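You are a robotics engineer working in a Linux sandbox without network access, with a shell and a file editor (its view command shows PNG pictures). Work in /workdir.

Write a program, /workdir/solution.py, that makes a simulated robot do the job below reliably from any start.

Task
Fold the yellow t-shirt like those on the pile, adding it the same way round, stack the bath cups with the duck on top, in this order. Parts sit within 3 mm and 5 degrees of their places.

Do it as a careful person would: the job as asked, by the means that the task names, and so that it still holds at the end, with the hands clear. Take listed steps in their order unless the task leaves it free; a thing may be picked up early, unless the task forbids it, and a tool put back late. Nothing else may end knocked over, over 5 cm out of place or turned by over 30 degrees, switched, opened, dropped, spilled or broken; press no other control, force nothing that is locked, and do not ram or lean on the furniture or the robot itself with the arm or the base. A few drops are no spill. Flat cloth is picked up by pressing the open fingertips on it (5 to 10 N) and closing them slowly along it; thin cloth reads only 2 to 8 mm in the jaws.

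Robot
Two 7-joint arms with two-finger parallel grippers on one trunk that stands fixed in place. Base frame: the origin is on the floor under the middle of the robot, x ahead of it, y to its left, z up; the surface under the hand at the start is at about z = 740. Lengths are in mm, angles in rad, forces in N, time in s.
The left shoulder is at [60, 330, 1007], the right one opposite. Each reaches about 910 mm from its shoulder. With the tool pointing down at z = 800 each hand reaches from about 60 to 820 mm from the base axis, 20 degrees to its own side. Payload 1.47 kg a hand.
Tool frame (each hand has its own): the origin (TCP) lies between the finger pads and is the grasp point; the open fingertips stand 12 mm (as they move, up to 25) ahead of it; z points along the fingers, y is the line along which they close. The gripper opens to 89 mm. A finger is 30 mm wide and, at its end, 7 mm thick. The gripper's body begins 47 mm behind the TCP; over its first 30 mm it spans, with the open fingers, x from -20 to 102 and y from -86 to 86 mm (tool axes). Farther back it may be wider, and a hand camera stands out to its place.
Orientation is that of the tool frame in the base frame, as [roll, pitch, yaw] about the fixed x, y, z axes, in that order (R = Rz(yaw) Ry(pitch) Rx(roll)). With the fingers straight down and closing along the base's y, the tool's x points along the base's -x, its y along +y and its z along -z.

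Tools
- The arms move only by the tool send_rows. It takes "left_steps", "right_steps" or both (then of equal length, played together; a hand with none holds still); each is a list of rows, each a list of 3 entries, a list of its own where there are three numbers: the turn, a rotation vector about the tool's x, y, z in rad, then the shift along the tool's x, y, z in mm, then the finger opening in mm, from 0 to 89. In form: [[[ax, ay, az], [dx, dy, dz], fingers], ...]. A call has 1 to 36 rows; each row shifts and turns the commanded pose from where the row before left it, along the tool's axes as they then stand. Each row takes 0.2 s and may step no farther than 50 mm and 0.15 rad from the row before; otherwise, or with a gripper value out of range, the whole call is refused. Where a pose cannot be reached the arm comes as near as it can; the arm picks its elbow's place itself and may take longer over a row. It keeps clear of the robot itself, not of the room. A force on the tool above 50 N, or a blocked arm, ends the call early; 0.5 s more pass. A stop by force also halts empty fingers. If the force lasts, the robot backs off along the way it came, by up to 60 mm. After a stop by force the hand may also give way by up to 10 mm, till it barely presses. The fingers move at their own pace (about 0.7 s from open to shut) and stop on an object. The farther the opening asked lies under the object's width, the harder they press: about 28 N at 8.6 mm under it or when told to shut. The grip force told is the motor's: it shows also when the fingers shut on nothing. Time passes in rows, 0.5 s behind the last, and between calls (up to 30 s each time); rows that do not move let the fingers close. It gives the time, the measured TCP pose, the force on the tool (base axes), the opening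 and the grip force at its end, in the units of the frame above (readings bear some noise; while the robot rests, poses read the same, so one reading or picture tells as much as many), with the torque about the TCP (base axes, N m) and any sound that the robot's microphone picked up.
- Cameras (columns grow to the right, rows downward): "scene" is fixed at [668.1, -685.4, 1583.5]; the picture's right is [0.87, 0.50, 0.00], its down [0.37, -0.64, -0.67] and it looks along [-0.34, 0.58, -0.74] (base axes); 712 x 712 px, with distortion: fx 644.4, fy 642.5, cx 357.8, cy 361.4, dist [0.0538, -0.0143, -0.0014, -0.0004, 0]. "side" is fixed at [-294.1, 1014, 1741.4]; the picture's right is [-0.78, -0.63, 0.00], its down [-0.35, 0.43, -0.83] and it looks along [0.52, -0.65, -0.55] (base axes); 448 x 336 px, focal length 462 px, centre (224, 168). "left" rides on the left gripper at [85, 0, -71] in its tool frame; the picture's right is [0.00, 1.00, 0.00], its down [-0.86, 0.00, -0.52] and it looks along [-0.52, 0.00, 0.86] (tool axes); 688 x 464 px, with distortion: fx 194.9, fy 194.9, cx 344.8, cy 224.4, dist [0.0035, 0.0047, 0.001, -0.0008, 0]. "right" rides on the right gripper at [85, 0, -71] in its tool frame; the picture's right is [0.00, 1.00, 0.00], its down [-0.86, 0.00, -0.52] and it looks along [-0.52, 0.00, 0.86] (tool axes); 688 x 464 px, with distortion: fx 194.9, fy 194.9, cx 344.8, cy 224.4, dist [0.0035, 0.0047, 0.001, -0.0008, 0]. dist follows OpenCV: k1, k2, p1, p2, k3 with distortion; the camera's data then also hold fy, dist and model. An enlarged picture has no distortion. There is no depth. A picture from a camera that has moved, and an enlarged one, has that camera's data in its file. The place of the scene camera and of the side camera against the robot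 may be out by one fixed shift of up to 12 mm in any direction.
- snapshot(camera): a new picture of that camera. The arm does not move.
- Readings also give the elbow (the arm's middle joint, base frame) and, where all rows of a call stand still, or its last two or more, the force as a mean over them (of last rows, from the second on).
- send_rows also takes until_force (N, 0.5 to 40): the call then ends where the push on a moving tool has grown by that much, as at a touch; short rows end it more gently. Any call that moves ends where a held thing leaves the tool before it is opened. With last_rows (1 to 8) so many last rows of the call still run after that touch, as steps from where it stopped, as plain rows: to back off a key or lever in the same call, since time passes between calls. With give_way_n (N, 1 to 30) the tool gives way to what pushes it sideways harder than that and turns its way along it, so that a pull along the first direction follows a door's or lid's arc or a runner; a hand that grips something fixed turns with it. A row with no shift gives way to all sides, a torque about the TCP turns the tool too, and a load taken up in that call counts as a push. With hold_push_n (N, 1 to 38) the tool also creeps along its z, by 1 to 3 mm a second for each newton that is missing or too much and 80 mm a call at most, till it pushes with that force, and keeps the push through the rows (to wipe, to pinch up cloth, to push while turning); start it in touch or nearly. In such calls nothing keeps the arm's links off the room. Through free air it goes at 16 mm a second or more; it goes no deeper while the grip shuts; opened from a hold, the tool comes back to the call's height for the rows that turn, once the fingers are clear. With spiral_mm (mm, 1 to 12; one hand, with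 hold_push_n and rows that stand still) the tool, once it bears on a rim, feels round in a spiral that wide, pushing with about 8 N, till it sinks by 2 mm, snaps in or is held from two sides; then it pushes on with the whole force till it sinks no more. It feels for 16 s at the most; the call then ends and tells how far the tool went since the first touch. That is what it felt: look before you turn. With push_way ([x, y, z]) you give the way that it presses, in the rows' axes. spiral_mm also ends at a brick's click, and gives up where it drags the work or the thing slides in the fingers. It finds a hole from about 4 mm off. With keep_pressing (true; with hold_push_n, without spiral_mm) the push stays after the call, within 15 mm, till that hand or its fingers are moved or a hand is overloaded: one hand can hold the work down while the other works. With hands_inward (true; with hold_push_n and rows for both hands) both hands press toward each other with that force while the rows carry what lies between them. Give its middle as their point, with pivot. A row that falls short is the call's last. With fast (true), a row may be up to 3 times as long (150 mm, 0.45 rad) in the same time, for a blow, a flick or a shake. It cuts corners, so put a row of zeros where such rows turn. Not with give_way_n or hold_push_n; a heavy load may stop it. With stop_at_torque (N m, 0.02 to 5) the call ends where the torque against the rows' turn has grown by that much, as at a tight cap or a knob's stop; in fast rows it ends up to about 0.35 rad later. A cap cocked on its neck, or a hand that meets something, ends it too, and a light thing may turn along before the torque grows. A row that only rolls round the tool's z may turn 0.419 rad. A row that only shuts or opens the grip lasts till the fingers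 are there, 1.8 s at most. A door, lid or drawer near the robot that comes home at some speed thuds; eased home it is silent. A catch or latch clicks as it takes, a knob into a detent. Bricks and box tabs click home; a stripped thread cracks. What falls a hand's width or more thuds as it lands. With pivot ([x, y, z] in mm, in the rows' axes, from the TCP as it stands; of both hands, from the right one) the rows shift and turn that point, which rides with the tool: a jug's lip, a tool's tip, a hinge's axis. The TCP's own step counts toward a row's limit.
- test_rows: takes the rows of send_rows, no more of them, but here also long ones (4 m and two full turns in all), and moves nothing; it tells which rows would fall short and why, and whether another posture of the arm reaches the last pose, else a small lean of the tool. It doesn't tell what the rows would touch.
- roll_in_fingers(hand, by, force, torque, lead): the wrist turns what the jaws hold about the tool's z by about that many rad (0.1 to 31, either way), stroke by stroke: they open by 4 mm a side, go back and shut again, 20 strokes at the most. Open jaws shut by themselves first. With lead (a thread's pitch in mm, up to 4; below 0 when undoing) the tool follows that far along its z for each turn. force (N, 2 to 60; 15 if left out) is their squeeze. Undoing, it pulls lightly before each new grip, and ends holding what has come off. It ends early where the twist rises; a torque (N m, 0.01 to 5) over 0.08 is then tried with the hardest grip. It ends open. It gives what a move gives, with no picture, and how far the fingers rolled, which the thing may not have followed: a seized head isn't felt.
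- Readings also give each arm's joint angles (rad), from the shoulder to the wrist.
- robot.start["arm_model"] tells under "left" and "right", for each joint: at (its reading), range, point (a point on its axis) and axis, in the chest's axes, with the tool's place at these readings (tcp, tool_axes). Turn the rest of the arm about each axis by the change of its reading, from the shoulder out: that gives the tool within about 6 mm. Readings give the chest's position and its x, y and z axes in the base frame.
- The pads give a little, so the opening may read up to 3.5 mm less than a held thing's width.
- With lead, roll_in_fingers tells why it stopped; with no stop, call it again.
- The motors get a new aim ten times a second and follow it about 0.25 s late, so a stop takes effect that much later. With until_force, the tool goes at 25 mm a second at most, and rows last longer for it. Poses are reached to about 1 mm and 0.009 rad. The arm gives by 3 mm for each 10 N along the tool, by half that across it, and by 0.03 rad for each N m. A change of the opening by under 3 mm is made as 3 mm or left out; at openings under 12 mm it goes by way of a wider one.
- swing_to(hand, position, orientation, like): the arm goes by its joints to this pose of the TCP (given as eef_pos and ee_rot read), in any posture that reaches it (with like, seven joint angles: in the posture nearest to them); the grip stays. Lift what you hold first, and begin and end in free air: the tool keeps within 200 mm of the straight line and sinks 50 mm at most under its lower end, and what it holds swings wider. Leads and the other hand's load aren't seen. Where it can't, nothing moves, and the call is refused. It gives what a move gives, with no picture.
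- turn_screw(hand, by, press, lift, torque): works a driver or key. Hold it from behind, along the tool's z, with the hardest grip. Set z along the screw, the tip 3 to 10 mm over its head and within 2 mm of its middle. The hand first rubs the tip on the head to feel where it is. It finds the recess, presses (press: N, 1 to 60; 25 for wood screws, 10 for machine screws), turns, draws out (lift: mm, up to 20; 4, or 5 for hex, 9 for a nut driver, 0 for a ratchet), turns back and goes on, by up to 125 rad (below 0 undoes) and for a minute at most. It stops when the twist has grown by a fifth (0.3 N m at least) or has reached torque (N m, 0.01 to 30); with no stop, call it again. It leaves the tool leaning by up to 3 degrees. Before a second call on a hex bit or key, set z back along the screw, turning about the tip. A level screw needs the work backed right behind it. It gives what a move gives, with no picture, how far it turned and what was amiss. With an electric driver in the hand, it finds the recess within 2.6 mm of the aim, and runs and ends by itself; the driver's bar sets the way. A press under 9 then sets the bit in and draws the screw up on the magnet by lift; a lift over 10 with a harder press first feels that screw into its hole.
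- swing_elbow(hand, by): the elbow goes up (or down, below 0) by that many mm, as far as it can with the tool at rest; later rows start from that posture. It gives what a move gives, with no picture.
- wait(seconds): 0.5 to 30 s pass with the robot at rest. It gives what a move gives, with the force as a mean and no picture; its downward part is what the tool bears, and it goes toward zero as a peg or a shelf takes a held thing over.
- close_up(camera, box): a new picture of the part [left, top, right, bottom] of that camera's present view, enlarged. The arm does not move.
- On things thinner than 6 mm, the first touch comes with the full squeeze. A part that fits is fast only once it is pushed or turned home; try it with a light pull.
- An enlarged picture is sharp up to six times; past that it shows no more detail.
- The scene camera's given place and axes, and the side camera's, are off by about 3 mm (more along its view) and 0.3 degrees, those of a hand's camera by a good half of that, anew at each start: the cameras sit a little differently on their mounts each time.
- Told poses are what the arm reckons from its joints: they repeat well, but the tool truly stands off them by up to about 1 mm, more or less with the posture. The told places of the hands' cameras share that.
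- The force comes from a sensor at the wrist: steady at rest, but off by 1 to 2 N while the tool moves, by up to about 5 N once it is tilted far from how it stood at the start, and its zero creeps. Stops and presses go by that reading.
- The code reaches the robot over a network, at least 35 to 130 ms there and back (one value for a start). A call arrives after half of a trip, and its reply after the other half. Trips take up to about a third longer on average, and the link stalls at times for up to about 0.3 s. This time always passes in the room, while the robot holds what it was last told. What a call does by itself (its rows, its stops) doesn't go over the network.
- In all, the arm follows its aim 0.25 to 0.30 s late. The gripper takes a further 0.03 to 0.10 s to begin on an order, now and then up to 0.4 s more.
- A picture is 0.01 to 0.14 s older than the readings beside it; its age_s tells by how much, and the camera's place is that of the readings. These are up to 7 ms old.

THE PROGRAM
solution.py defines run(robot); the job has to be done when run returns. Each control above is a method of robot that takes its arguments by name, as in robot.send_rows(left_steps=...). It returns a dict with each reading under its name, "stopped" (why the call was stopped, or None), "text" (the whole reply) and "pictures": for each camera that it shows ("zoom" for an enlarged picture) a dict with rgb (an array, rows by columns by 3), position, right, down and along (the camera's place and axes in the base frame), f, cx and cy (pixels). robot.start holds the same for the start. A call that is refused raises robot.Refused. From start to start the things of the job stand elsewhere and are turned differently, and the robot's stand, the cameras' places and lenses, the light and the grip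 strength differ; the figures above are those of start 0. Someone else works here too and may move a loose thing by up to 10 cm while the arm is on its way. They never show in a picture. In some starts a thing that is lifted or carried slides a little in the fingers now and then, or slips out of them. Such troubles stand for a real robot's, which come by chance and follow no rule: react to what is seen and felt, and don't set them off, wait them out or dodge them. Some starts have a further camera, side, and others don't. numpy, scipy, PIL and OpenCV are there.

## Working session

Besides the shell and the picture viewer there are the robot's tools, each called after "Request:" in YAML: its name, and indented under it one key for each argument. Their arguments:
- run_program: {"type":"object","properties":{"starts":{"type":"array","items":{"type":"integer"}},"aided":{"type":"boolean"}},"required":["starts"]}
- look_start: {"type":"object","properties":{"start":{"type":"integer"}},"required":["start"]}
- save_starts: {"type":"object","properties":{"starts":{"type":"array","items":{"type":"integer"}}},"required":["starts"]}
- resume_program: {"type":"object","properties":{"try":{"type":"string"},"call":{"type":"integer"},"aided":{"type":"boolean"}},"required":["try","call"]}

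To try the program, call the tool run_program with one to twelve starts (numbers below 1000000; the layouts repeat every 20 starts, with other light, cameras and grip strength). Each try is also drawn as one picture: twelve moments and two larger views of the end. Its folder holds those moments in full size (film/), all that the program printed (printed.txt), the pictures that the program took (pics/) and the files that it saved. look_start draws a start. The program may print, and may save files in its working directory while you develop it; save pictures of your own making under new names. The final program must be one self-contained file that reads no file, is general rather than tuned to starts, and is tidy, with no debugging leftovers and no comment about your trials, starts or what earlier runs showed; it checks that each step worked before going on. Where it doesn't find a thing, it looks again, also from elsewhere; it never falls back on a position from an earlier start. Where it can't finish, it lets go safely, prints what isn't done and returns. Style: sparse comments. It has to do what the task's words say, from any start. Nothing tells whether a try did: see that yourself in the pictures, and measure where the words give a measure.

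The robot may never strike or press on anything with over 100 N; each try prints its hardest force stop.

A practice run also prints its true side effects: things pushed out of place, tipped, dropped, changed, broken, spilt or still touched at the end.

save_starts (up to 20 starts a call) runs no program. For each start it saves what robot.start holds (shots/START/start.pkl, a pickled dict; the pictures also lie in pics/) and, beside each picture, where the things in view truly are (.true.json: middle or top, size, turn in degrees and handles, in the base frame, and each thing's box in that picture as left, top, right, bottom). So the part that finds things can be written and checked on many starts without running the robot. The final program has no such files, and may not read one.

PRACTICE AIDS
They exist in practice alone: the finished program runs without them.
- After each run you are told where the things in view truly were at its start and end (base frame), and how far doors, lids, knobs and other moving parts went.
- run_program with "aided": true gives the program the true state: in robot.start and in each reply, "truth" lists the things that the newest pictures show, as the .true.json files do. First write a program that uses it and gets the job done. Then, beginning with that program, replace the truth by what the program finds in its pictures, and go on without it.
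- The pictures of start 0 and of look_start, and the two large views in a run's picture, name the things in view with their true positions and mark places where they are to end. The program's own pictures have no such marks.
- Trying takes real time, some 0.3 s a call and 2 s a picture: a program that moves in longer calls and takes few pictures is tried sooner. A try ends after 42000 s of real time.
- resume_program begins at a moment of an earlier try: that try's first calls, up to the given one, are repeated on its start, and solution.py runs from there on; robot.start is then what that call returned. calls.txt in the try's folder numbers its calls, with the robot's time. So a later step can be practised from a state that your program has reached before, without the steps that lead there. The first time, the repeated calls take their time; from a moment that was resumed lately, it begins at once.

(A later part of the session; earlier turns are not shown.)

```bash
cd /workdir; for d in runs/022_*; do echo == $d; grep -v "^\[.*\] \(survey\|far_end\)" $d/log.txt | sed 's/ f\[[^]]*\]//g' | cut -c1-230; tail -3 $d/printed.txt | cut -c1-200; done
```

```text
== runs/022_start0
[2|3.9] swung L[454 663 974] y6.28 l0.00 o88.9 R[ 570 -436 1080] y3.14 l0.00 o88.9
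   q [-0.65, 0.14, -0.06, 1.78, 0.01, 1.22, 2.43] [-1.26, 0.52, 1.47, 1.42, -0.52, 1.65, 0.15]
  # pile [458, -50] -20
  # spread 0.66 [358, -331, 5.15, 1.71, 3.13] False {1: None, -1: None} {1: None, -1: None} []
[32|19.1] pinch L[360 -59 950] y2.22 l0.01 o40.3 R[ 360 -336  744] y3.46 l0.00 o2.7
[83|25.5] drape L[360 -59 950] y2.22 l0.01 o40.3 R[ 496 -679  764] y4.71 l0.00 o2.7
[142|36.0] pinch L[361 -60 951] y2.12 l0.01 o40.3 R[ 423 -353  745] y3.36 l0.00 o4.2
[205|42.6] drape L[361 -59 950] y2.12 l0.01 o40.3 R[ 496 -680  764] y4.72 l0.00 o3.4
[258|53.5] pinch L[360 -60 950] y2.12 l0.01 o40.3 R[ 467 -365  743] y3.24 l0.01 o3.4
[321|60.3] drape L[360 -60 950] y2.12 l0.01 o40.3 R[ 494 -680  762] y4.71 l0.00 o3.0
  # spread 0.91 [394, -519, 0.93, -2.62, 5.73] False {1: [[545, -470], [0.8, -0.6]], -1: [[390, -335], [0.8, -0.6]]} {1: [[487, -693], [0.8, -0.6]], -1: [[400, -339], [0.12, -0.99]]} [-1]
[355|71.0] NOT ARRIVED L[ 379 -281  870] y1.75 l0.12 o31.2 R[ 435 -361  902] y3.24 l0.01 o29.6 STOP stopped in row 7 (left hand): the arm was blocked (hand on the other arm); the commanded pose is now the measured one
      ['left hand out of reach, approached as far as the arm can: row 7 (row 7: the arm would meet the other arm; short by 33.0 mm and 0.07 rad)', 'right hand out of reach, approached as far as the arm can: row 7 (row 7: the arm w
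[355|71.0] pinch L[ 379 -281  870] y1.75 l0.12 o31.2 R[ 435 -361  902] y3.24 l0.01 o29.6 STOP stopped in row 7 (left hand): the arm was blocked (hand on the other arm); the commanded pose is now the measured one
  # trouble a hand does not get to the cloth
  # spread 0.91 [394, -519, 0.93, -2.62, 5.73] False {1: [[545, -470], [0.8, -0.6]], -1: [[390, -335], [0.8, -0.6]]} {1: [[487, -693], [0.8, -0.6]], -1: [[402, -339], [0.12, -0.99]]} [-1]
[359|76.1] NOT ARRIVED L[ 381 -273  871] y1.77 l0.12 o31.2 R[ 441 -361  906] y3.24 l0.00 o29.6 STOP stopped in row 7 (left hand): the arm was blocked (arm near the other arm); the commanded pose is now the measured one
      ['left hand out of reach, approached as far as the arm can: row 7 (row 7: the arm would meet the other arm; short by 33.0 mm and 0.07 rad)', 'right hand out of reach, approached as far as the arm can: row 7 (row 7: the arm w
[359|76.1] pinch L[ 381 -273  871] y1.77 l0.12 o31.2 R[ 441 -361  906] y3.24 l0.00 o29.6 STOP stopped in row 7 (left hand): the arm was blocked (arm near the other arm); the commanded pose is now the measured one
  # trouble a hand does not get to the cloth
  # spread 0.91 [396, -522, 0.95, -2.61, 6.46] False {1: [[545, -471], [0.82, -0.58]], -1: [[391, -335], [0.82, -0.58]]} {1: [[487, -694], [0.82, -0.58]], -1: [[401, -339], [0.11, -0.99]]} [-1]
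[363|80.5] NOT ARRIVED L[ 378 -263  877] y1.79 l0.11 o30.0 R[ 448 -365  916] y3.22 l0.00 o30.0 STOP stopped in row 7 (left hand): the arm was blocked (arm near the other arm); the commanded pose is now the measured one
      ['left hand out of reach, approached as far as the arm can: row 7 (row 7: the arm would meet the other arm; short by 33.0 mm and 0.07 rad)', 'right hand out of reach, approached as far as the arm can: row 7 (row 7: the arm w
[363|80.5] pinch L[ 378 -263  877] y1.79 l0.11 o30.0 R[ 448 -365  916] y3.22 l0.00 o30.0 STOP stopped in row 7 (left hand): the arm was blocked (arm near the other arm); the commanded pose is now the measured one
  # trouble a hand does not get to the cloth
  # spread 0.91 [392, -522, 0.93, -2.63, 2.73] False {1: [[545, -470], [0.8, -0.6]], -1: [[390, -335], [0.8, -0.6]]} {1: [[487, -693], [0.8, -0.6]], -1: None} []
[385|91.1] pinch L[362 -58 954] y2.24 l0.01 o38.4 R[ 487 -693  742] y0.93 l0.00 o3.4
[498|101.8] drape L[362 -58 954] y2.24 l0.01 o38.4 R[ 496 -681  765] y4.71 l0.00 o3.0
[553|113.5] pinch L[359 -60 950] y2.11 l0.00 o38.4 R[ 426 -376  744] y3.37 l0.00 o2.7
[609|120.1] drape L[359 -60 950] y2.11 l0.01 o38.4 R[ 494 -681  763] y4.71 l0.00 o2.7
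[655|131.4] pinch L[360 -60 951] y2.12 l0.01 o38.4 R[ 505 -336  743] y3.11 l0.01 o3.4
[713|138.4] drape L[360 -60 951] y2.12 l0.01 o38.4 R[ 494 -680  763] y4.71 l0.00 o3.4
  # spread 0.74 [533, -540, 4.58, -0.17, 3.95] False {1: None, -1: None} {1: None, -1: None} []
[773|156.7] pinch L[361 -60 950] y2.23 l0.01 o38.4 R[ 497 -701  744] y3.32 l0.01 o3.4
[827|163.5] drape L[361 -60 950] y2.23 l0.01 o38.4 R[ 494 -680  764] y4.71 l0.00 o3.4
[895|171.7] pinch L[ 492 -332  745] y2.15 l0.31 o3.4 R[ 495 -680  764] y4.71 l0.00 o3.4
[926|175.1] raise_both L[ 389 -231 1107] y2.11 l0.18 o3.4 R[ 401 -541 1110] y4.70 l0.00 o3.4
[1012|185.5] lay L[ 564 -225  756] y2.01 l0.15 o25.5 R[ 624 -605  756] y4.70 l0.00 o25.5
  # spread 0.94 [556, -420, 3.39, 0.18, 62] False {1: [[385, -356], [-0.24, 0.97]], -1: [[446, -575], [-0.24, 0.97]]} {1: [[565, -211], [-0.24, 0.97]], -1: [[623, -599], [-0.12, 0.99]]} [1]
[1052|198.1] pinch L[ 388 -359  743] y2.42 l0.22 o2.7 R[ 565 -210  743] y3.39 l0.00 o0.0
  # trouble the cloth is not in the fingers
  # spread 0.94 [556, -419, 3.42, 0.2, 60] False {1: [[387, -353], [-0.27, 0.96]], -1: [[447, -573], [-0.27, 0.96]]} {1: [[574, -221], [-0.27, 0.96]], -1: [[620, -595], [-0.12, 0.99]]} [1]
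[1124|215.0] pinch L[ 391 -357  743] y2.42 l0.21 o3.4 R[ 574 -221  745] y3.42 l0.01 o2.3
[1152|219.4] raise_both L[ 390 -296 1150] y2.05 l0.43 o3.4 R[ 401 -531 1150] y1.21 l0.01 o2.3
[1196|226.7] lay L[ 555 -236  752] y2.20 l0.15 o25.5 R[ 696 -435  748] y1.21 l0.00 o25.5
  # spread 0.93 [505, -394, 1.84, -0.96, 141] False {1: [[557, -215], [0.97, 0.26]], -1: [[373, -265], [0.97, 0.26]]} {1: [[699, -414], [0.97, 0.26]], -1: [[342, -516], [0.97, 0.26]]} [1, -1]
  # flat 18
[1233|240.0] pinch L[ 556 -215  742] y1.83 l0.10 o3.0 R[ 699 -414  745] y1.83 l0.00 o3.0
[1258|244.0] raise_both L[ 391 -294 1148] y2.05 l0.43 o3.0 R[ 402 -530 1149] y1.21 l0.00 o3.0
[1303|251.3] lay L[ 553 -236  752] y2.20 l0.15 o25.8 R[ 695 -433  750] y1.21 l0.00 o26.2
  # spread 0.92 [510, -398, 1.89, 0.0, 999] False {1: [[559, -225], [0.95, 0.31]], -1: [[365, -285], [0.95, 0.31]]} {1: [[705, -431], [0.95, 0.31]], -1: [[353, -533], [0.95, 0.31]]} [1, -1]
  # flat 18
   q [0.36, 0.08, 0.58, 1.94, -0.05, 1.14, 0.05] [-1.03, 1.23, 2.17, 1.34, -1.31, 2.2, 0.51]
== runs/022_start13
[2|3.9] swung L[ 366  140 1052] y0.00 l0.00 o88.7 R[ 570 -435 1080] y3.14 l0.01 o88.7
   q [1.07, -0.44, -0.4, 2.11, -0.17, 1.44, -2.42] [-1.26, 0.52, 1.47, 1.42, -0.52, 1.64, 0.15]
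  # pile [606, -133] -16
  # spread 0.49 [393, -316, -2.46, 1.07, -0.84] False {1: None, -1: None} {1: None, -1: None} []
[62|21.0] pinch L[360 -60 951] y2.22 l0.00 o39.4 R[ 392 -329  742] y3.35 l0.01 o3.7
[111|27.6] drape L[360 -60 951] y2.22 l0.00 o39.4 R[ 495 -694  762] y4.71 l0.00 o3.7
[177|39.0] pinch L[360 -60 950] y2.12 l0.01 o39.4 R[ 470 -354  743] y3.21 l0.00 o3.1
[232|45.9] drape L[360 -61 950] y2.12 l0.01 o39.4 R[ 495 -695  766] y4.72 l0.00 o3.1
[302|53.3] pinch L[ 456 -349  747] y2.10 l0.30 o6.1 R[ 495 -694  766] y4.72 l0.00 o3.1
[341|57.1] raise_both L[ 390 -231 1111] y2.10 l0.18 o5.4 R[ 400 -540 1110] y4.61 l0.01 o3.1
[439|66.8] lay L[ 565 -279  754] y1.96 l0.31 o26.5 R[ 621 -653  756] y4.61 l0.01 o25.8
  # spread 0.64 [642, -480, 1.75, 0.17, 0.53] False {1: None, -1: None} {1: None, -1: None} []
[486|78.2] pinch L[360 -60 950] y2.22 l0.00 o40.5 R[ 570 -282  746] y3.36 l0.00 o2.4
[534|85.6] drape L[360 -60 950] y2.22 l0.00 o40.5 R[ 494 -695  765] y4.71 l0.00 o2.4
[595|92.6] pinch L[ 527 -343  750] y2.18 l0.44 o4.1 R[ 494 -695  765] y4.71 l0.00 o2.4
[628|96.2] raise_both L[ 391 -230 1110] y2.10 l0.18 o4.1 R[ 400 -541 1109] y4.80 l0.00 o2.4
[703|106.3] lay L[ 565 -280  755] y1.96 l0.31 o25.8 R[ 624 -663  756] y4.80 l0.01 o25.5
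  # spread 0.95 [635, -438, 4.11, 0.18, -25] True {1: None, -1: [[635, -635], [-0.83, 0.56]]} {1: None, -1: [[414, -557], [0.58, 0.82]]} []
[725|116.5] pinch L[359 -60 950] y2.23 l0.00 o40.5 R[ 415 -557  741] y2.53 l0.01 o3.1
[772|124.3] drape L[359 -60 950] y2.23 l0.00 o40.5 R[ 494 -695  764] y4.71 l0.01 o3.1
[812|135.7] pinch L[359 -60 949] y2.12 l0.00 o40.5 R[ 526 -359  742] y3.05 l0.01 o3.7
[858|142.7] drape L[359 -60 949] y2.12 l0.00 o40.5 R[ 494 -694  763] y4.71 l0.00 o3.7
[905|154.6] pinch L[361 -60 950] y2.12 l0.00 o40.5 R[ 451 -374  743] y3.28 l0.01 o3.1
[960|162.2] drape L[361 -60 950] y2.12 l0.00 o40.5 R[ 496 -693  764] y4.71 l0.00 o3.1
  # spread 0.85 [522, -517, 2.64, -0.18, 12] False {1: None, -1: None} {1: None, -1: None} []
[1021|180.4] pinch L[360 -60 951] y2.23 l0.01 o40.5 R[ 507 -711  743] y3.88 l0.00 o2.7
[1069|187.2] drape L[360 -60 951] y2.23 l0.01 o40.5 R[ 495 -695  765] y4.71 l0.00 o2.4
[1126|195.3] pinch L[ 459 -326  746] y2.12 l0.22 o4.4 R[ 494 -695  765] y4.71 l0.00 o2.4
[1152|199.0] raise_both L[ 391 -230 1108] y2.10 l0.18 o4.4 R[ 401 -541 1109] y4.62 l0.01 o2.4
[1220|208.7] lay L[ 565 -279  756] y1.96 l0.31 o26.5 R[ 623 -677  754] y4.61 l0.00 o25.5
  # spread 0.6 [645, -450, 2.72, -0.13, 8.41] False {1: None, -1: None} {1: None, -1: None} []
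[1250|220.0] pinch L[359 -62 950] y2.23 l0.00 o39.4 R[ 618 -663  743] y3.55 l0.01 o3.7
[1298|226.8] drape L[359 -61 950] y2.23 l0.00 o39.1 R[ 494 -694  763] y4.71 l0.00 o3.7
[1349|235.2] pinch L[ 392 -341  742] y2.03 l0.14 o7.1 R[ 495 -694  764] y4.71 l0.00 o3.7
[1375|238.8] raise_both L[ 389 -230 1108] y2.10 l0.18 o6.8 R[ 400 -540 1109] y4.43 l0.00 o3.7
[1445|249.3] lay L[ 565 -280  756] y1.96 l0.31 o25.5 R[ 624 -674  756] y4.43 l0.01 o25.5
  # spread 0.68 [642, -476, 4.96, 0.25, 0.07] False {1: None, -1: None} {1: None, -1: None} []
[1476|260.1] pinch L[359 -60 950] y2.23 l0.01 o40.1 R[ 624 -651  743] y3.09 l0.00 o3.1
[1533|267.9] drape L[359 -60 950] y2.23 l0.01 o40.1 R[ 495 -695  765] y4.71 l0.00 o3.1
[1609|277.3] pinch L[ 426 -344  744] y2.07 l0.21 o4.1 R[ 494 -695  765] y4.71 l0.00 o3.1
[1638|281.1] raise_both L[ 389 -230 1108] y2.10 l0.18 o4.1 R[ 399 -541 1110] y4.52 l0.00 o3.1
[1710|290.6] lay L[ 566 -279  755] y1.96 l0.31 o25.8 R[ 622 -664  755] y4.52 l0.01 o25.8
  # spread 0.96 [535, -480, 3.3, 0.14, 82] False {1: [[358, -393], [-0.16, 0.99]], -1: [[397, -610], [-0.16, 0.99]]} {1: [[570, -281], [-0.16, 0.99]], -1: [[631, -662], [-0.16, 0.99]]} [1]
[1742|303.9] pinch L[ 364 -398  746] y2.37 l0.33 o2.4 R[ 570 -281  743] y3.30 l0.01 o2.4
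[1768|308.4] raise_both L[ 390 -346 1150] y2.03 l0.56 o2.4 R[ 399 -581 1148] y1.21 l0.01 o2.4
[1806|315.7] lay L[ 555 -286  751] y2.20 l0.31 o25.5 R[ 696 -485  749] y1.21 l0.01 o26.5
  # spread 0.91 [506, -425, 1.75, 1.87, 132] False {1: None, -1: None} {1: [[695, -474], [0.98, 0.17]], -1: [[328, -521], [0.98, 0.17]]} []
[1830|326.8] pinch L[360 -60 949] y2.23 l0.00 o38.8 R[ 695 -474  741] y1.75 l0.00 o3.7
[1891|336.5] drape L[360 -60 949] y2.23 l0.00 o38.8 R[ 495 -694  766] y4.71 l0.00 o3.7
[1938|348.2] pinch L[360 -60 951] y2.12 l0.01 o38.8 R[ 519 -378  742] y3.07 l0.00 o2.7
[1979|355.2] drape L[360 -60 951] y2.12 l0.01 o38.8 R[ 494 -694  762] y4.71 l0.00 o2.7
[2063|366.8] pinch L[ 374 -367  743] y2.00 l0.20 o3.1 R[ 495 -694  763] y4.71 l0.00 o2.7
[2087|369.9] raise_both L[ 390 -232 1110] y2.10 l0.18 o3.1 R[ 400 -540 1110] y4.36 l0.00 o2.7
[2160|380.2] lay L[ 565 -279  756] y1.96 l0.31 o26.5 R[ 626 -685  755] y4.36 l0.00 o25.5
  # spread 0.88 [584, -511, 0.8, 0.1, 42] True {1: None, -1: [[614, -333], [0.72, -0.7]]} {1: [[635, -700], [0.72, -0.7]], -1: [[394, -437], [0.72, -0.7]]} []
[2186|390.6] pinch L[360 -60 948] y2.23 l0.00 o38.4 R[ 635 -700  742] y3.94 l0.00 o2.7
[2235|397.6] drape L[360 -60 948] y2.23 l0.00 o38.4 R[ 495 -696  764] y4.72 l0.00 o2.7
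[2302|405.3] pinch L[ 502 -334  746] y2.16 l0.35 o3.1 R[ 495 -696  764] y4.72 l0.00 o2.7
[2334|409.2] raise_both L[ 392 -230 1108] y2.10 l0.18 o3.1 R[ 400 -540 1110] y4.73 l0.00 o2.7
[2432|418.8] lay L[ 564 -280  755] y1.96 l0.31 o26.5 R[ 623 -669  755] y4.73 l0.01 o25.5
  # spread 0.91 [574, -450, 0.94, 0.18, 33] True {1: None, -1: [[574, -277], [0.81, -0.59]]} {1: None, -1: [[379, -403], [0.81, -0.59]]} [-1]
[2520|435.4] pinch L[ 576 -285  747] y1.87 l0.40 o3.7 R[ 380 -403  742] y4.08 l0.00 o3.7
[2546|438.5] raise_both L[ 389 -345 1148] y2.02 l0.56 o3.7 R[ 401 -580 1150] y5.11 l0.00 o3.1
[2617|445.7] lay L[ 555 -287  753] y2.20 l0.32 o25.5 R[ 694 -484  748] y5.11 l0.00 o25.5
  # spread 0.88 [503, -426, 1.8, 1.82, 105] False {1: None, -1: None} {1: [[697, -467], [0.97, 0.23]], -1: [[326, -538], [0.97, 0.23]]} []
[2658|457.3] pinch L[361 -60 950] y2.23 l0.00 o40.8 R[ 697 -467  741] y1.80 l0.00 o3.1
[2753|467.7] drape L[361 -60 950] y2.23 l0.00 o40.8 R[ 496 -694  765] y4.71 l0.01 o3.1
[2833|481.3] pinch L[360 -60 951] y2.12 l0.00 o40.8 R[ 503 -362  742] y3.11 l0.00 o2.7
[2933|489.1] drape L[360 -60 951] y2.12 l0.00 o40.8 R[ 496 -695  764] y4.72 l0.00 o2.7
[3029|501.3] pinch L[360 -60 950] y2.12 l0.00 o40.8 R[ 442 -348  744] y3.29 l0.01 o4.8
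[3108|508.9] drape L[360 -60 950] y2.12 l0.00 o40.8 R[ 497 -694  765] y4.72 l0.00 o4.8
  # spread 0.7 [542, -564, 1.35, -0.22, 0.45] False {1: None, -1: None} {1: None, -1: None} []
[3249|530.6] pinch L[360 -60 950] y2.23 l0.00 o40.8 R[ 495 -363  744] y3.28 l0.01 o4.4
[3326|538.2] drape L[360 -60 950] y2.23 l0.00 o40.8 R[ 497 -693  764] y4.72 l0.00 o3.7
[3395|550.8] pinch L[360 -60 950] y2.12 l0.01 o40.8 R[ 421 -354  741] y3.36 l0.01 o4.1
[3452|558.2] drape L[361 -60 950] y2.12 l0.01 o40.8 R[ 496 -694  764] y4.72 l0.01 o3.7
[3569|574.4] pinch L[360 -60 950] y2.11 l0.00 o40.8 R[ 443 -384  743] y3.32 l0.01 o3.1
[3633|581.0] drape L[360 -60 950] y2.11 l0.00 o40.8 R[ 495 -695  763] y4.71 l0.00 o3.1
  # spread 0.83 [396, -549, -1.47, 3.25, -0.14] False {1: None, -1: None} {1: None, -1: None} []
[3699|598.3] pinch L[360 -60 951] y2.23 l0.00 o40.8 R[ 497 -707  743] y3.56 l0.00 o2.7
[3751|605.1] drape L[360 -60 951] y2.23 l0.01 o40.8 R[ 495 -694  764] y4.71 l0.00 o2.4
[3807|615.9] pinch L[359 -60 949] y2.12 l0.00 o40.8 R[ 431 -396  742] y3.35 l0.00 o3.7
[3875|622.8] drape L[359 -60 949] y2.12 l0.00 o40.8 R[ 495 -695  762] y4.71 l0.00 o3.7
[3929|634.5] pinch L[360 -60 949] y2.12 l0.00 o40.8 R[ 564 -412  742] y2.91 l0.00 o3.1
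[3989|641.7] drape L[360 -60 949] y2.12 l0.00 o40.8 R[ 494 -695  763] y4.71 l0.00 o3.1
  # spread 0.73 [536, -525, 2.91, -0.02, 2.89] False {1: None, -1: None} {1: None, -1: None} []
[4063|659.5] pinch L[361 -59 950] y2.23 l0.00 o40.8 R[ 433 -362  743] y3.40 l0.01 o4.4
[4114|666.2] drape L[361 -59 950] y2.23 l0.00 o40.8 R[ 495 -695  762] y4.72 l0.00 o4.4
[4175|678.5] pinch L[360 -60 949] y2.12 l0.01 o40.8 R[ 550 -375  741] y2.97 l0.00 o3.7
[4235|685.7] drape L[360 -60 949] y2.12 l0.01 o40.8 R[ 494 -696  763] y4.71 l0.00 o3.1
[4291|696.4] pinch L[359 -60 950] y2.12 l0.00 o40.8 R[ 352 -384  742] y3.57 l0.01 o3.1
[4348|702.8] drape L[359 -60 950] y2.12 l0.00 o40.8 R[ 495 -694  764] y4.72 l0.00 o3.1
  File "solution.py", line 753, in spread
    raise Trouble("the shirt could not be spread")
<run_path>.Trouble: the shirt could not be spread
== runs/022_start3
[2|3.9] swung L[ 422  191 1053] y-0.00 l0.00 o88.8 R[ 570 -435 1080] y3.15 l0.00 o88.8
   q [0.67, -0.32, -0.25, 2.04, -0.08, 1.42, -2.7] [-1.25, 0.52, 1.46, 1.42, -0.52, 1.65, 0.14]
  # pile [584, -71] -12
  # spread 0.62 [371, -313, 3.05, 1.49, -0.53] False {1: None, -1: None} {1: None, -1: None} []
[57|21.1] pinch L[360 -60 950] y2.22 l0.01 o39.6 R[ 452 -484  742] y3.32 l0.00 o2.8
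[106|27.8] drape L[360 -60 950] y2.22 l0.01 o39.6 R[ 495 -680  764] y4.71 l0.00 o2.8
[208|39.0] pinch L[ 442 -331  744] y2.09 l0.20 o3.2 R[ 495 -680  764] y4.71 l0.00 o2.8
[233|42.4] raise_both L[ 389 -233 1108] y2.10 l0.18 o3.2 R[ 400 -541 1111] y4.56 l0.00 o2.8
[316|53.4] lay L[ 565 -225  756] y2.01 l0.15 o26.0 R[ 627 -628  756] y4.56 l0.00 o25.6
  # spread 0.94 [566, -437, 0.75, 0.03, 47] True {1: None, -1: [[598, -255], [0.68, -0.73]]} {1: [[631, -632], [0.68, -0.73]], -1: [[378, -353], [0.68, -0.73]]} [-1]
[413|71.2] pinch L[ 601 -263  747] y1.91 l0.40 o3.2 R[ 378 -352  742] y3.90 l0.00 o4.0
[444|74.4] raise_both L[ 390 -295 1149] y2.05 l0.43 o3.2 R[ 401 -531 1150] y5.09 l0.00 o3.6
[497|80.4] lay L[ 553 -234  752] y2.20 l0.15 o26.4 R[ 695 -433  749] y5.08 l0.00 o25.6
  # spread 0.91 [500, -370, 1.76, 1.75, 124] False {1: None, -1: None} {1: [[697, -413], [0.98, 0.19]], -1: [[326, -487], [0.98, 0.19]]} []
[521|91.2] pinch L[360 -60 949] y2.23 l0.00 o38.4 R[ 696 -413  742] y1.77 l0.00 o3.2
[605|100.8] drape L[360 -60 949] y2.23 l0.00 o38.4 R[ 494 -679  764] y4.71 l0.00 o3.2
[653|112.4] pinch L[360 -60 950] y2.12 l0.00 o38.4 R[ 495 -340  742] y3.14 l0.00 o3.2
[701|119.4] drape L[360 -60 950] y2.12 l0.00 o38.4 R[ 495 -680  765] y4.72 l0.00 o2.8
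[784|131.6] pinch L[ 397 -328  742] y2.04 l0.11 o2.8 R[ 495 -680  766] y4.72 l0.00 o2.8
[801|134.2] raise_both L[ 390 -231 1108] y2.10 l0.18 o2.8 R[ 400 -540 1110] y4.45 l0.00 o2.8
[874|144.4] lay L[ 564 -225  755] y2.01 l0.15 o26.0 R[ 627 -632  755] y4.45 l0.00 o26.0
  # spread 0.92 [576, -419, 0.84, 0.07, 45] True {1: None, -1: [[597, -225], [0.75, -0.67]]} {1: None, -1: [[389, -352], [0.75, -0.67]]} [-1]
[955|162.1] pinch L[ 599 -232  745] y1.94 l0.29 o2.8 R[ 389 -352  743] y3.98 l0.00 o3.6
[977|165.2] raise_both L[ 390 -295 1149] y2.05 l0.43 o2.8 R[ 399 -529 1151] y5.04 l0.00 o3.2
[1024|172.3] lay L[ 554 -236  751] y2.21 l0.15 o26.0 R[ 696 -435  748] y5.04 l0.00 o26.4
  # spread 0.91 [507, -385, 1.8, 1.68, 137] False {1: None, -1: [[387, -272], [0.97, 0.23]]} {1: None, -1: [[330, -508], [0.97, 0.23]]} [-1]
[1097|191.8] pinch L[ 386 -272  742] y1.80 l0.00 o3.6 R[ 330 -508  743] y1.80 l0.01 o2.4
[1116|195.2] raise_both L[ 390 -294 1149] y2.06 l0.43 o3.6 R[ 401 -533 1148] y2.03 l0.01 o2.4
[1153|201.8] lay L[ 554 -237  751] y2.20 l0.15 o25.6 R[ 695 -433  750] y2.03 l0.01 o26.4
  # spread 0.95 [499, -402, 1.8, 0.0, 999] True {1: [[576, -229], [0.97, 0.23]], -1: [[361, -278], [0.97, 0.23]]} {1: [[695, -429], [0.97, 0.23]], -1: [[326, -516], [0.97, 0.23]]} [1, -1]
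[1221|219.6] pinch L[ 361 -278  743] y1.80 l0.01 o4.0 R[ 326 -517  743] y1.80 l0.00 o3.2
[1238|222.3] raise_both L[ 390 -295 1149] y2.06 l0.43 o4.0 R[ 400 -528 1150] y1.94 l0.00 o3.2
[1283|229.5] lay L[ 556 -236  752] y2.20 l0.15 o26.0 R[ 695 -435  749] y1.94 l0.01 o26.4
  # spread 0.95 [502, -399, 1.82, 0.0, 999] False {1: [[564, -227], [0.97, 0.24]], -1: [[355, -278], [0.97, 0.24]]} {1: [[699, -433], [0.97, 0.24]], -1: [[328, -512], [0.97, 0.24]]} [1, -1]
  # flat 15
   q [0.58, 0.06, 0.34, 1.95, -0.02, 1.12, 0.02] [-1.09, 1.14, 2.07, 1.36, -1.2, 2.1, 0.48]
== runs/022_start5
[2|4.0] swung L[429 173 974] y0.00 l0.00 o88.9 R[ 570 -435 1080] y3.14 l0.00 o88.9
   q [0.68, -0.26, -0.25, 2.21, -0.07, 1.18, -2.68] [-1.25, 0.52, 1.46, 1.42, -0.52, 1.65, 0.15]
  # pile [612, -120] -21
  # spread 0.62 [363, -501, 1.26, -1.46, -6.59] False {1: None, -1: None} {1: None, -1: None} []
[37|17.5] pinch L[360 -59 950] y2.22 l0.01 o40.0 R[ 483 -469  744] y3.49 l0.00 o3.9
[98|24.7] drape L[360 -59 950] y2.22 l0.01 o40.0 R[ 496 -681  765] y4.71 l0.01 o3.9
[152|36.4] pinch L[360 -60 950] y2.12 l0.00 o40.0 R[ 450 -341  742] y3.28 l0.01 o2.9
[207|43.2] drape L[360 -60 950] y2.12 l0.00 o40.0 R[ 495 -679  762] y4.71 l0.01 o2.9
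[279|51.8] pinch L[ 417 -333  743] y2.06 l0.16 o3.6 R[ 495 -680  762] y4.71 l0.01 o2.9
[311|55.3] raise_both L[ 389 -231 1107] y2.11 l0.18 o3.6 R[ 400 -540 1110] y4.49 l0.00 o2.9
[402|65.8] lay L[ 566 -264  756] y1.97 l0.27 o25.5 R[ 625 -661  755] y4.49 l0.00 o25.5
  # spread 0.92 [573, -461, 0.82, 0.12, 43] False {1: None, -1: [[583, -271], [0.73, -0.68]]} {1: [[643, -658], [0.73, -0.68]], -1: [[382, -390], [0.73, -0.68]]} [-1]
[455|79.3] pinch L[ 585 -279  746] y1.89 l0.41 o3.1 R[ 383 -390  743] y3.97 l0.01 o3.6
[486|82.3] raise_both L[ 392 -329 1146] y2.03 l0.51 o3.1 R[ 401 -563 1150] y5.03 l0.00 o3.1
[529|88.3] lay L[ 553 -274  754] y2.20 l0.27 o26.0 R[ 697 -467  749] y5.03 l0.00 o26.5
  # spread 0.93 [506, -432, 1.86, 1.94, 144] True {1: [[571, -261], [0.96, 0.29]], -1: [[395, -327], [0.96, 0.29]]} {1: [[701, -458], [0.96, 0.29]], -1: [[332, -558], [0.96, 0.29]]} [1, -1]
[595|104.1] pinch L[ 396 -327  743] y1.86 l0.10 o3.1 R[ 331 -558  742] y1.87 l0.00 o2.9
[625|107.6] raise_both L[ 390 -331 1147] y2.04 l0.52 o3.1 R[ 400 -565 1150] y2.13 l0.00 o2.3
[676|115.2] lay L[ 555 -272  753] y2.20 l0.26 o26.0 R[ 697 -467  749] y2.14 l0.00 o25.5
  # spread 0.93 [498, -425, 1.73, 0.0, 999] False {1: [[563, -266], [0.99, 0.16]], -1: [[358, -295], [0.99, 0.16]]} {1: [[695, -468], [0.99, 0.16]], -1: [[326, -527], [0.99, 0.16]]} [1, -1]
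  # flat 21
   q [0.66, 0.07, 0.26, 1.94, -0.01, 1.13, 0.0] [-1.08, 1.14, 2.06, 1.35, -1.2, 2.11, 0.48]
```

```bash
cd /workdir; ls; ls runs | tail -8; cat mk.sh logs.sh; cat src/base.py src/arms.py
```

```text
__pycache__
fitshow.py
logs.sh
mk.sh
pics
runs
shots
solution.py
src
start0
tools.py
v
018_start11
019_start11
020_start11
021_start11
022_start0
022_start13
022_start3
022_start5
#!/bin/bash
# mk.sh part... -> solution.py
cd /workdir; : > solution.py
for p in "$@"; do cat src/$p.py >> solution.py; done
python3 -m py_compile solution.py
#!/bin/bash
# logs of the newest run number
cd /workdir; n=$(ls runs | tail -1 | cut -d_ -f1)
for d in runs/${n}_*; do echo "== $d"; cut -c1-${1:-200} $d/log.txt; tail -${2:-6} $d/printed.txt | cut -c1-200; done
import math

import cv2
import numpy as np
from scipy import ndimage
from scipy.spatial.transform import Rotation

HANDS = ("left", "right")
TABLE = 740.0
TIP = 25.0
SHOULDER = {"left": np.array([60.0, 330.0]), "right": np.array([60.0, -330.0])}
UP = np.array([0.0, 0.0, 1.0])


class Trouble(Exception):
    """A step did not work."""


def unit(v):
    v = np.asarray(v, float)
    return v / max(np.linalg.norm(v), 1e-9)


def at(xy, z):
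    return np.array([xy[0], xy[1], z], float)


def heading(a):
    return np.array([math.cos(a), math.sin(a)])


def bearing(v):
    return math.atan2(v[1], v[0])


def wrap(a, period=2 * math.pi):
    return (a + period / 2) % period - period / 2


def turn(v):
    return Rotation.from_rotvec(v).as_matrix()


def rotvec(R):
    return Rotation.from_matrix(R).as_rotvec()


def frame(yaw, lean):
    """Fingers down and turned by yaw, then leaning toward the vector lean by its length."""
    return turn([lean[1], -lean[0], 0]) @ turn(UP * yaw) @ np.diag([-1.0, 1.0, -1.0])


def pose(point, yaw, lean=(0, 0), gap=None):
    """Fingertip point, yaw, lean and opening as one vector; nan keeps the present value."""
    return np.array([*point, yaw, *lean, gap], float)


class View:
    """A picture with its camera."""

    def __init__(self, pic):
        self.rgb = np.asarray(pic["rgb"])
        self.origin = np.array(pic["position"], float)
        self.axes = np.array([unit(pic[k]) for k in ("right", "down", "along")])
        self.K = np.array([[pic["f"], 0, pic["cx"]], [0, pic.get("fy", pic["f"]), pic["cy"]], [0, 0, 1.0]])
        self.dist = np.array(pic.get("dist", np.zeros(5)), float)

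    def pixels(self, points):
        c = (np.asarray(points, float) - self.origin) @ self.axes.T
        z = np.maximum(c[..., 2], 1e-3)
        x, y = np.clip(c[..., 0] / z, -3, 3), np.clip(c[..., 1] / z, -3, 3)
        k1, k2, p1, p2, k3 = self.dist
        r2 = x * x + y * y
        g = 1 + r2 * (k1 + r2 * (k2 + r2 * k3))
        u = x * g + 2 * p1 * x * y + p2 * (r2 + 2 * x * x)
        v = y * g + p1 * (r2 + 2 * y * y) + 2 * p2 * x * y
        return np.stack([self.K[0, 0] * u + self.K[0, 2], self.K[1, 1] * v + self.K[1, 2]], -1)

    def rays(self, pixels):
        n = cv2.undistortPoints(np.asarray(pixels, float).reshape(-1, 1, 2), self.K, self.dist)[:, 0]
        return np.c_[n, np.ones(len(n))] @ self.axes

    def on_level(self, pixels, z):
        d = self.rays(pixels)
        return self.origin + d * ((z - self.origin[2]) / d[:, 2:])

    def sample(self, points, image=None):
        uv = self.pixels(points).astype(np.float32)
        return cv2.remap(self.rgb if image is None else image, uv[..., 0], uv[..., 1], cv2.INTER_LINEAR)


KEEP = np.nan


def to(point=(KEEP,) * 3, yaw=KEEP, lean=(KEEP, KEEP), gap=KEEP):
    return pose(point, yaw, lean, gap)


def outward(hand, xy):
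    return bearing(np.asarray(xy[:2]) - SHOULDER[hand])


def easy_yaw(hand, xy, yaw, period=math.pi):
    """The equivalent yaw that leaves the wrist nearest to the middle of its range."""
    middle = outward(hand, xy) + math.pi
    return middle + wrap(yaw - middle, period)


def within_reach(hand, s, way=None):
    """The pose, leaning outward just as far as the arm needs to get there."""
    s = s.copy()
    shoulder = at(SHOULDER[hand], 1007)
    for _ in range(130):
        axis = frame(s[3], s[4:6])[:, 2]
        d = s[:3] - 272 * axis - shoulder
        along = d @ axis
        if math.hypot(along, np.linalg.norm(d - along * axis) - 76) < 637:
            break
        s[4:6] += 0.01 * (heading(outward(hand, s)) if way is None else way)
    return s


class Arms:
    """Keeps the latest readings and turns poses into rows."""

    def __init__(self, robot):
        self.robot = robot
        self.state = dict(robot.start)
        self.mounts = {h: self.mount(h) for h in HANDS}
        self.jaws = {h: 0.0 if self.state[h + "_grasp_force"] > 5 else min(89.0, self.opening(h)) for h in HANDS}

    def note(self, reply):
        self.state.update(reply)
        return reply

    def rot(self, hand):
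        return Rotation.from_euler("xyz", self.state[hand + "_ee_rot"]).as_matrix()

    def tip(self, hand):
        return np.array(self.state[hand + "_eef_pos"], float) + TIP * self.rot(hand)[:, 2]

    def force(self, hand):
        return np.array(self.state[hand + "_wrist_force"], float)

    def opening(self, hand):
        return float(self.state[hand + "_opening"])

    def pose(self, hand):
        R = self.rot(hand)
        lean = unit(R[:2, 2]) * math.acos(np.clip(-R[2, 2], -1, 1))
        yaw = bearing(-(turn([-lean[1], lean[0], 0]) @ R)[:, 0])
        wrist = self.state[hand + "_joint angles"][6] * (1 if hand == "left" else -1)
        near = outward(hand, self.tip(hand)) + math.pi + wrist
        return pose(self.tip(hand), near + wrap(yaw - near), lean, self.jaws[hand])

    def rows(self, hand, track):
        p, R = np.array(self.state[hand + "_eef_pos"], float), self.rot(hand)
        rows = []
        for s in track:
            S = frame(s[3], s[4:6])
            q = s[:3] - TIP * S[:, 2]
            rows.append([rotvec(R.T @ S).tolist(), (R.T @ (q - p)).tolist(), float(np.clip(s[6], 0, 89))])
            p, R = q, S
        return rows

    def move(self, *legs, speed=45.0, spin=0.14, **options):
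        """Each leg maps hands to poses, and may give its own speed (mm a row) or least number of rows."""
        hands = [h for h in HANDS if any(h in leg for leg in legs)]
        now = {h: self.pose(h) for h in hands}
        tracks = {h: [] for h in hands}
        for leg in legs:
            goal = {h: within_reach(h, np.where(np.isnan(leg[h]), now[h], leg[h])) if h in leg else now[h] for h in hands}
            step = {h: goal[h] - now[h] for h in hands}
            count = leg.get("rows", 1)
            for d in step.values():
                angle = math.hypot(d[3], np.linalg.norm(d[4:6])) + 0.3 * min(abs(d[3]), np.linalg.norm(d[4:6]))
                far = np.linalg.norm(d[:3]) + TIP * np.linalg.norm(d[4:6])
                count = max(count, math.ceil(far / leg.get("speed", speed)), math.ceil(angle / spin))
            for h in hands:
                tracks[h] += [now[h] + step[h] * (i + 1) / count for i in range(count)]
                now[h] = tracks[h][-1]
        rows = {h + "_steps": self.rows(h, tracks[h]) for h in hands}
        self.jaws.update({h: now[h][6] for h in hands})
        for i in range(0, len(tracks[hands[0]]), 36):
            reply = self.note(self.robot.send_rows(**{k: r[i:i + 36] for k, r in rows.items()}, **options))
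            self.arrived = all(np.linalg.norm(self.tip(h) - tracks[h][i:i + 36][-1][:3]) < 8 for h in hands)
            if reply["stopped"] or not self.arrived:
                break
        return reply

    def go(self, hand, *poses, **options):
        return self.move(*({hand: p} for p in poses), **options)

    def grip(self, gap, *hands, rows=1, **options):
        self.jaws.update({h: gap for h in hands})
        steps = {h + "_steps": [[[0, 0, 0], [0, 0, 0], gap]] * rows for h in hands}
        return self.note(self.robot.send_rows(**steps, **options))

    def wait(self, seconds):
        return self.note(self.robot.wait(seconds=seconds))

    def mount(self, hand):
        view = View(self.state["pictures"].get(hand) or self.robot.snapshot(camera=hand)["pictures"][hand])
        R = self.rot(hand)
        return view, (view.origin - self.tip(hand)) @ R, view.axes @ R

    def look(self, hand, points=None):
        """A picture from a hand's camera, enlarged to the given points."""
        if points is None:
            return View(self.note(self.robot.snapshot(camera=hand))["pictures"][hand])
        view, origin, axes = self.mounts[hand]
        view.origin, view.axes = self.tip(hand) + self.rot(hand) @ origin, axes @ self.rot(hand).T
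        px = np.clip(view.pixels(points), 0, np.array(view.rgb.shape[1::-1]) - 1)
        box = [int(v) for v in (*px.min(0), *px.max(0))]
        if min(box[2] - box[0], box[3] - box[1]) < 24:
            return self.look(hand)
        return View(self.note(self.robot.close_up(camera=hand, box=box))["pictures"]["zoom"])


def square(middle, half, z):
    return np.array([at(np.add(middle, np.multiply(half, (i, j))), z) for i in (-1, 1) for j in (-1, 1)])
```

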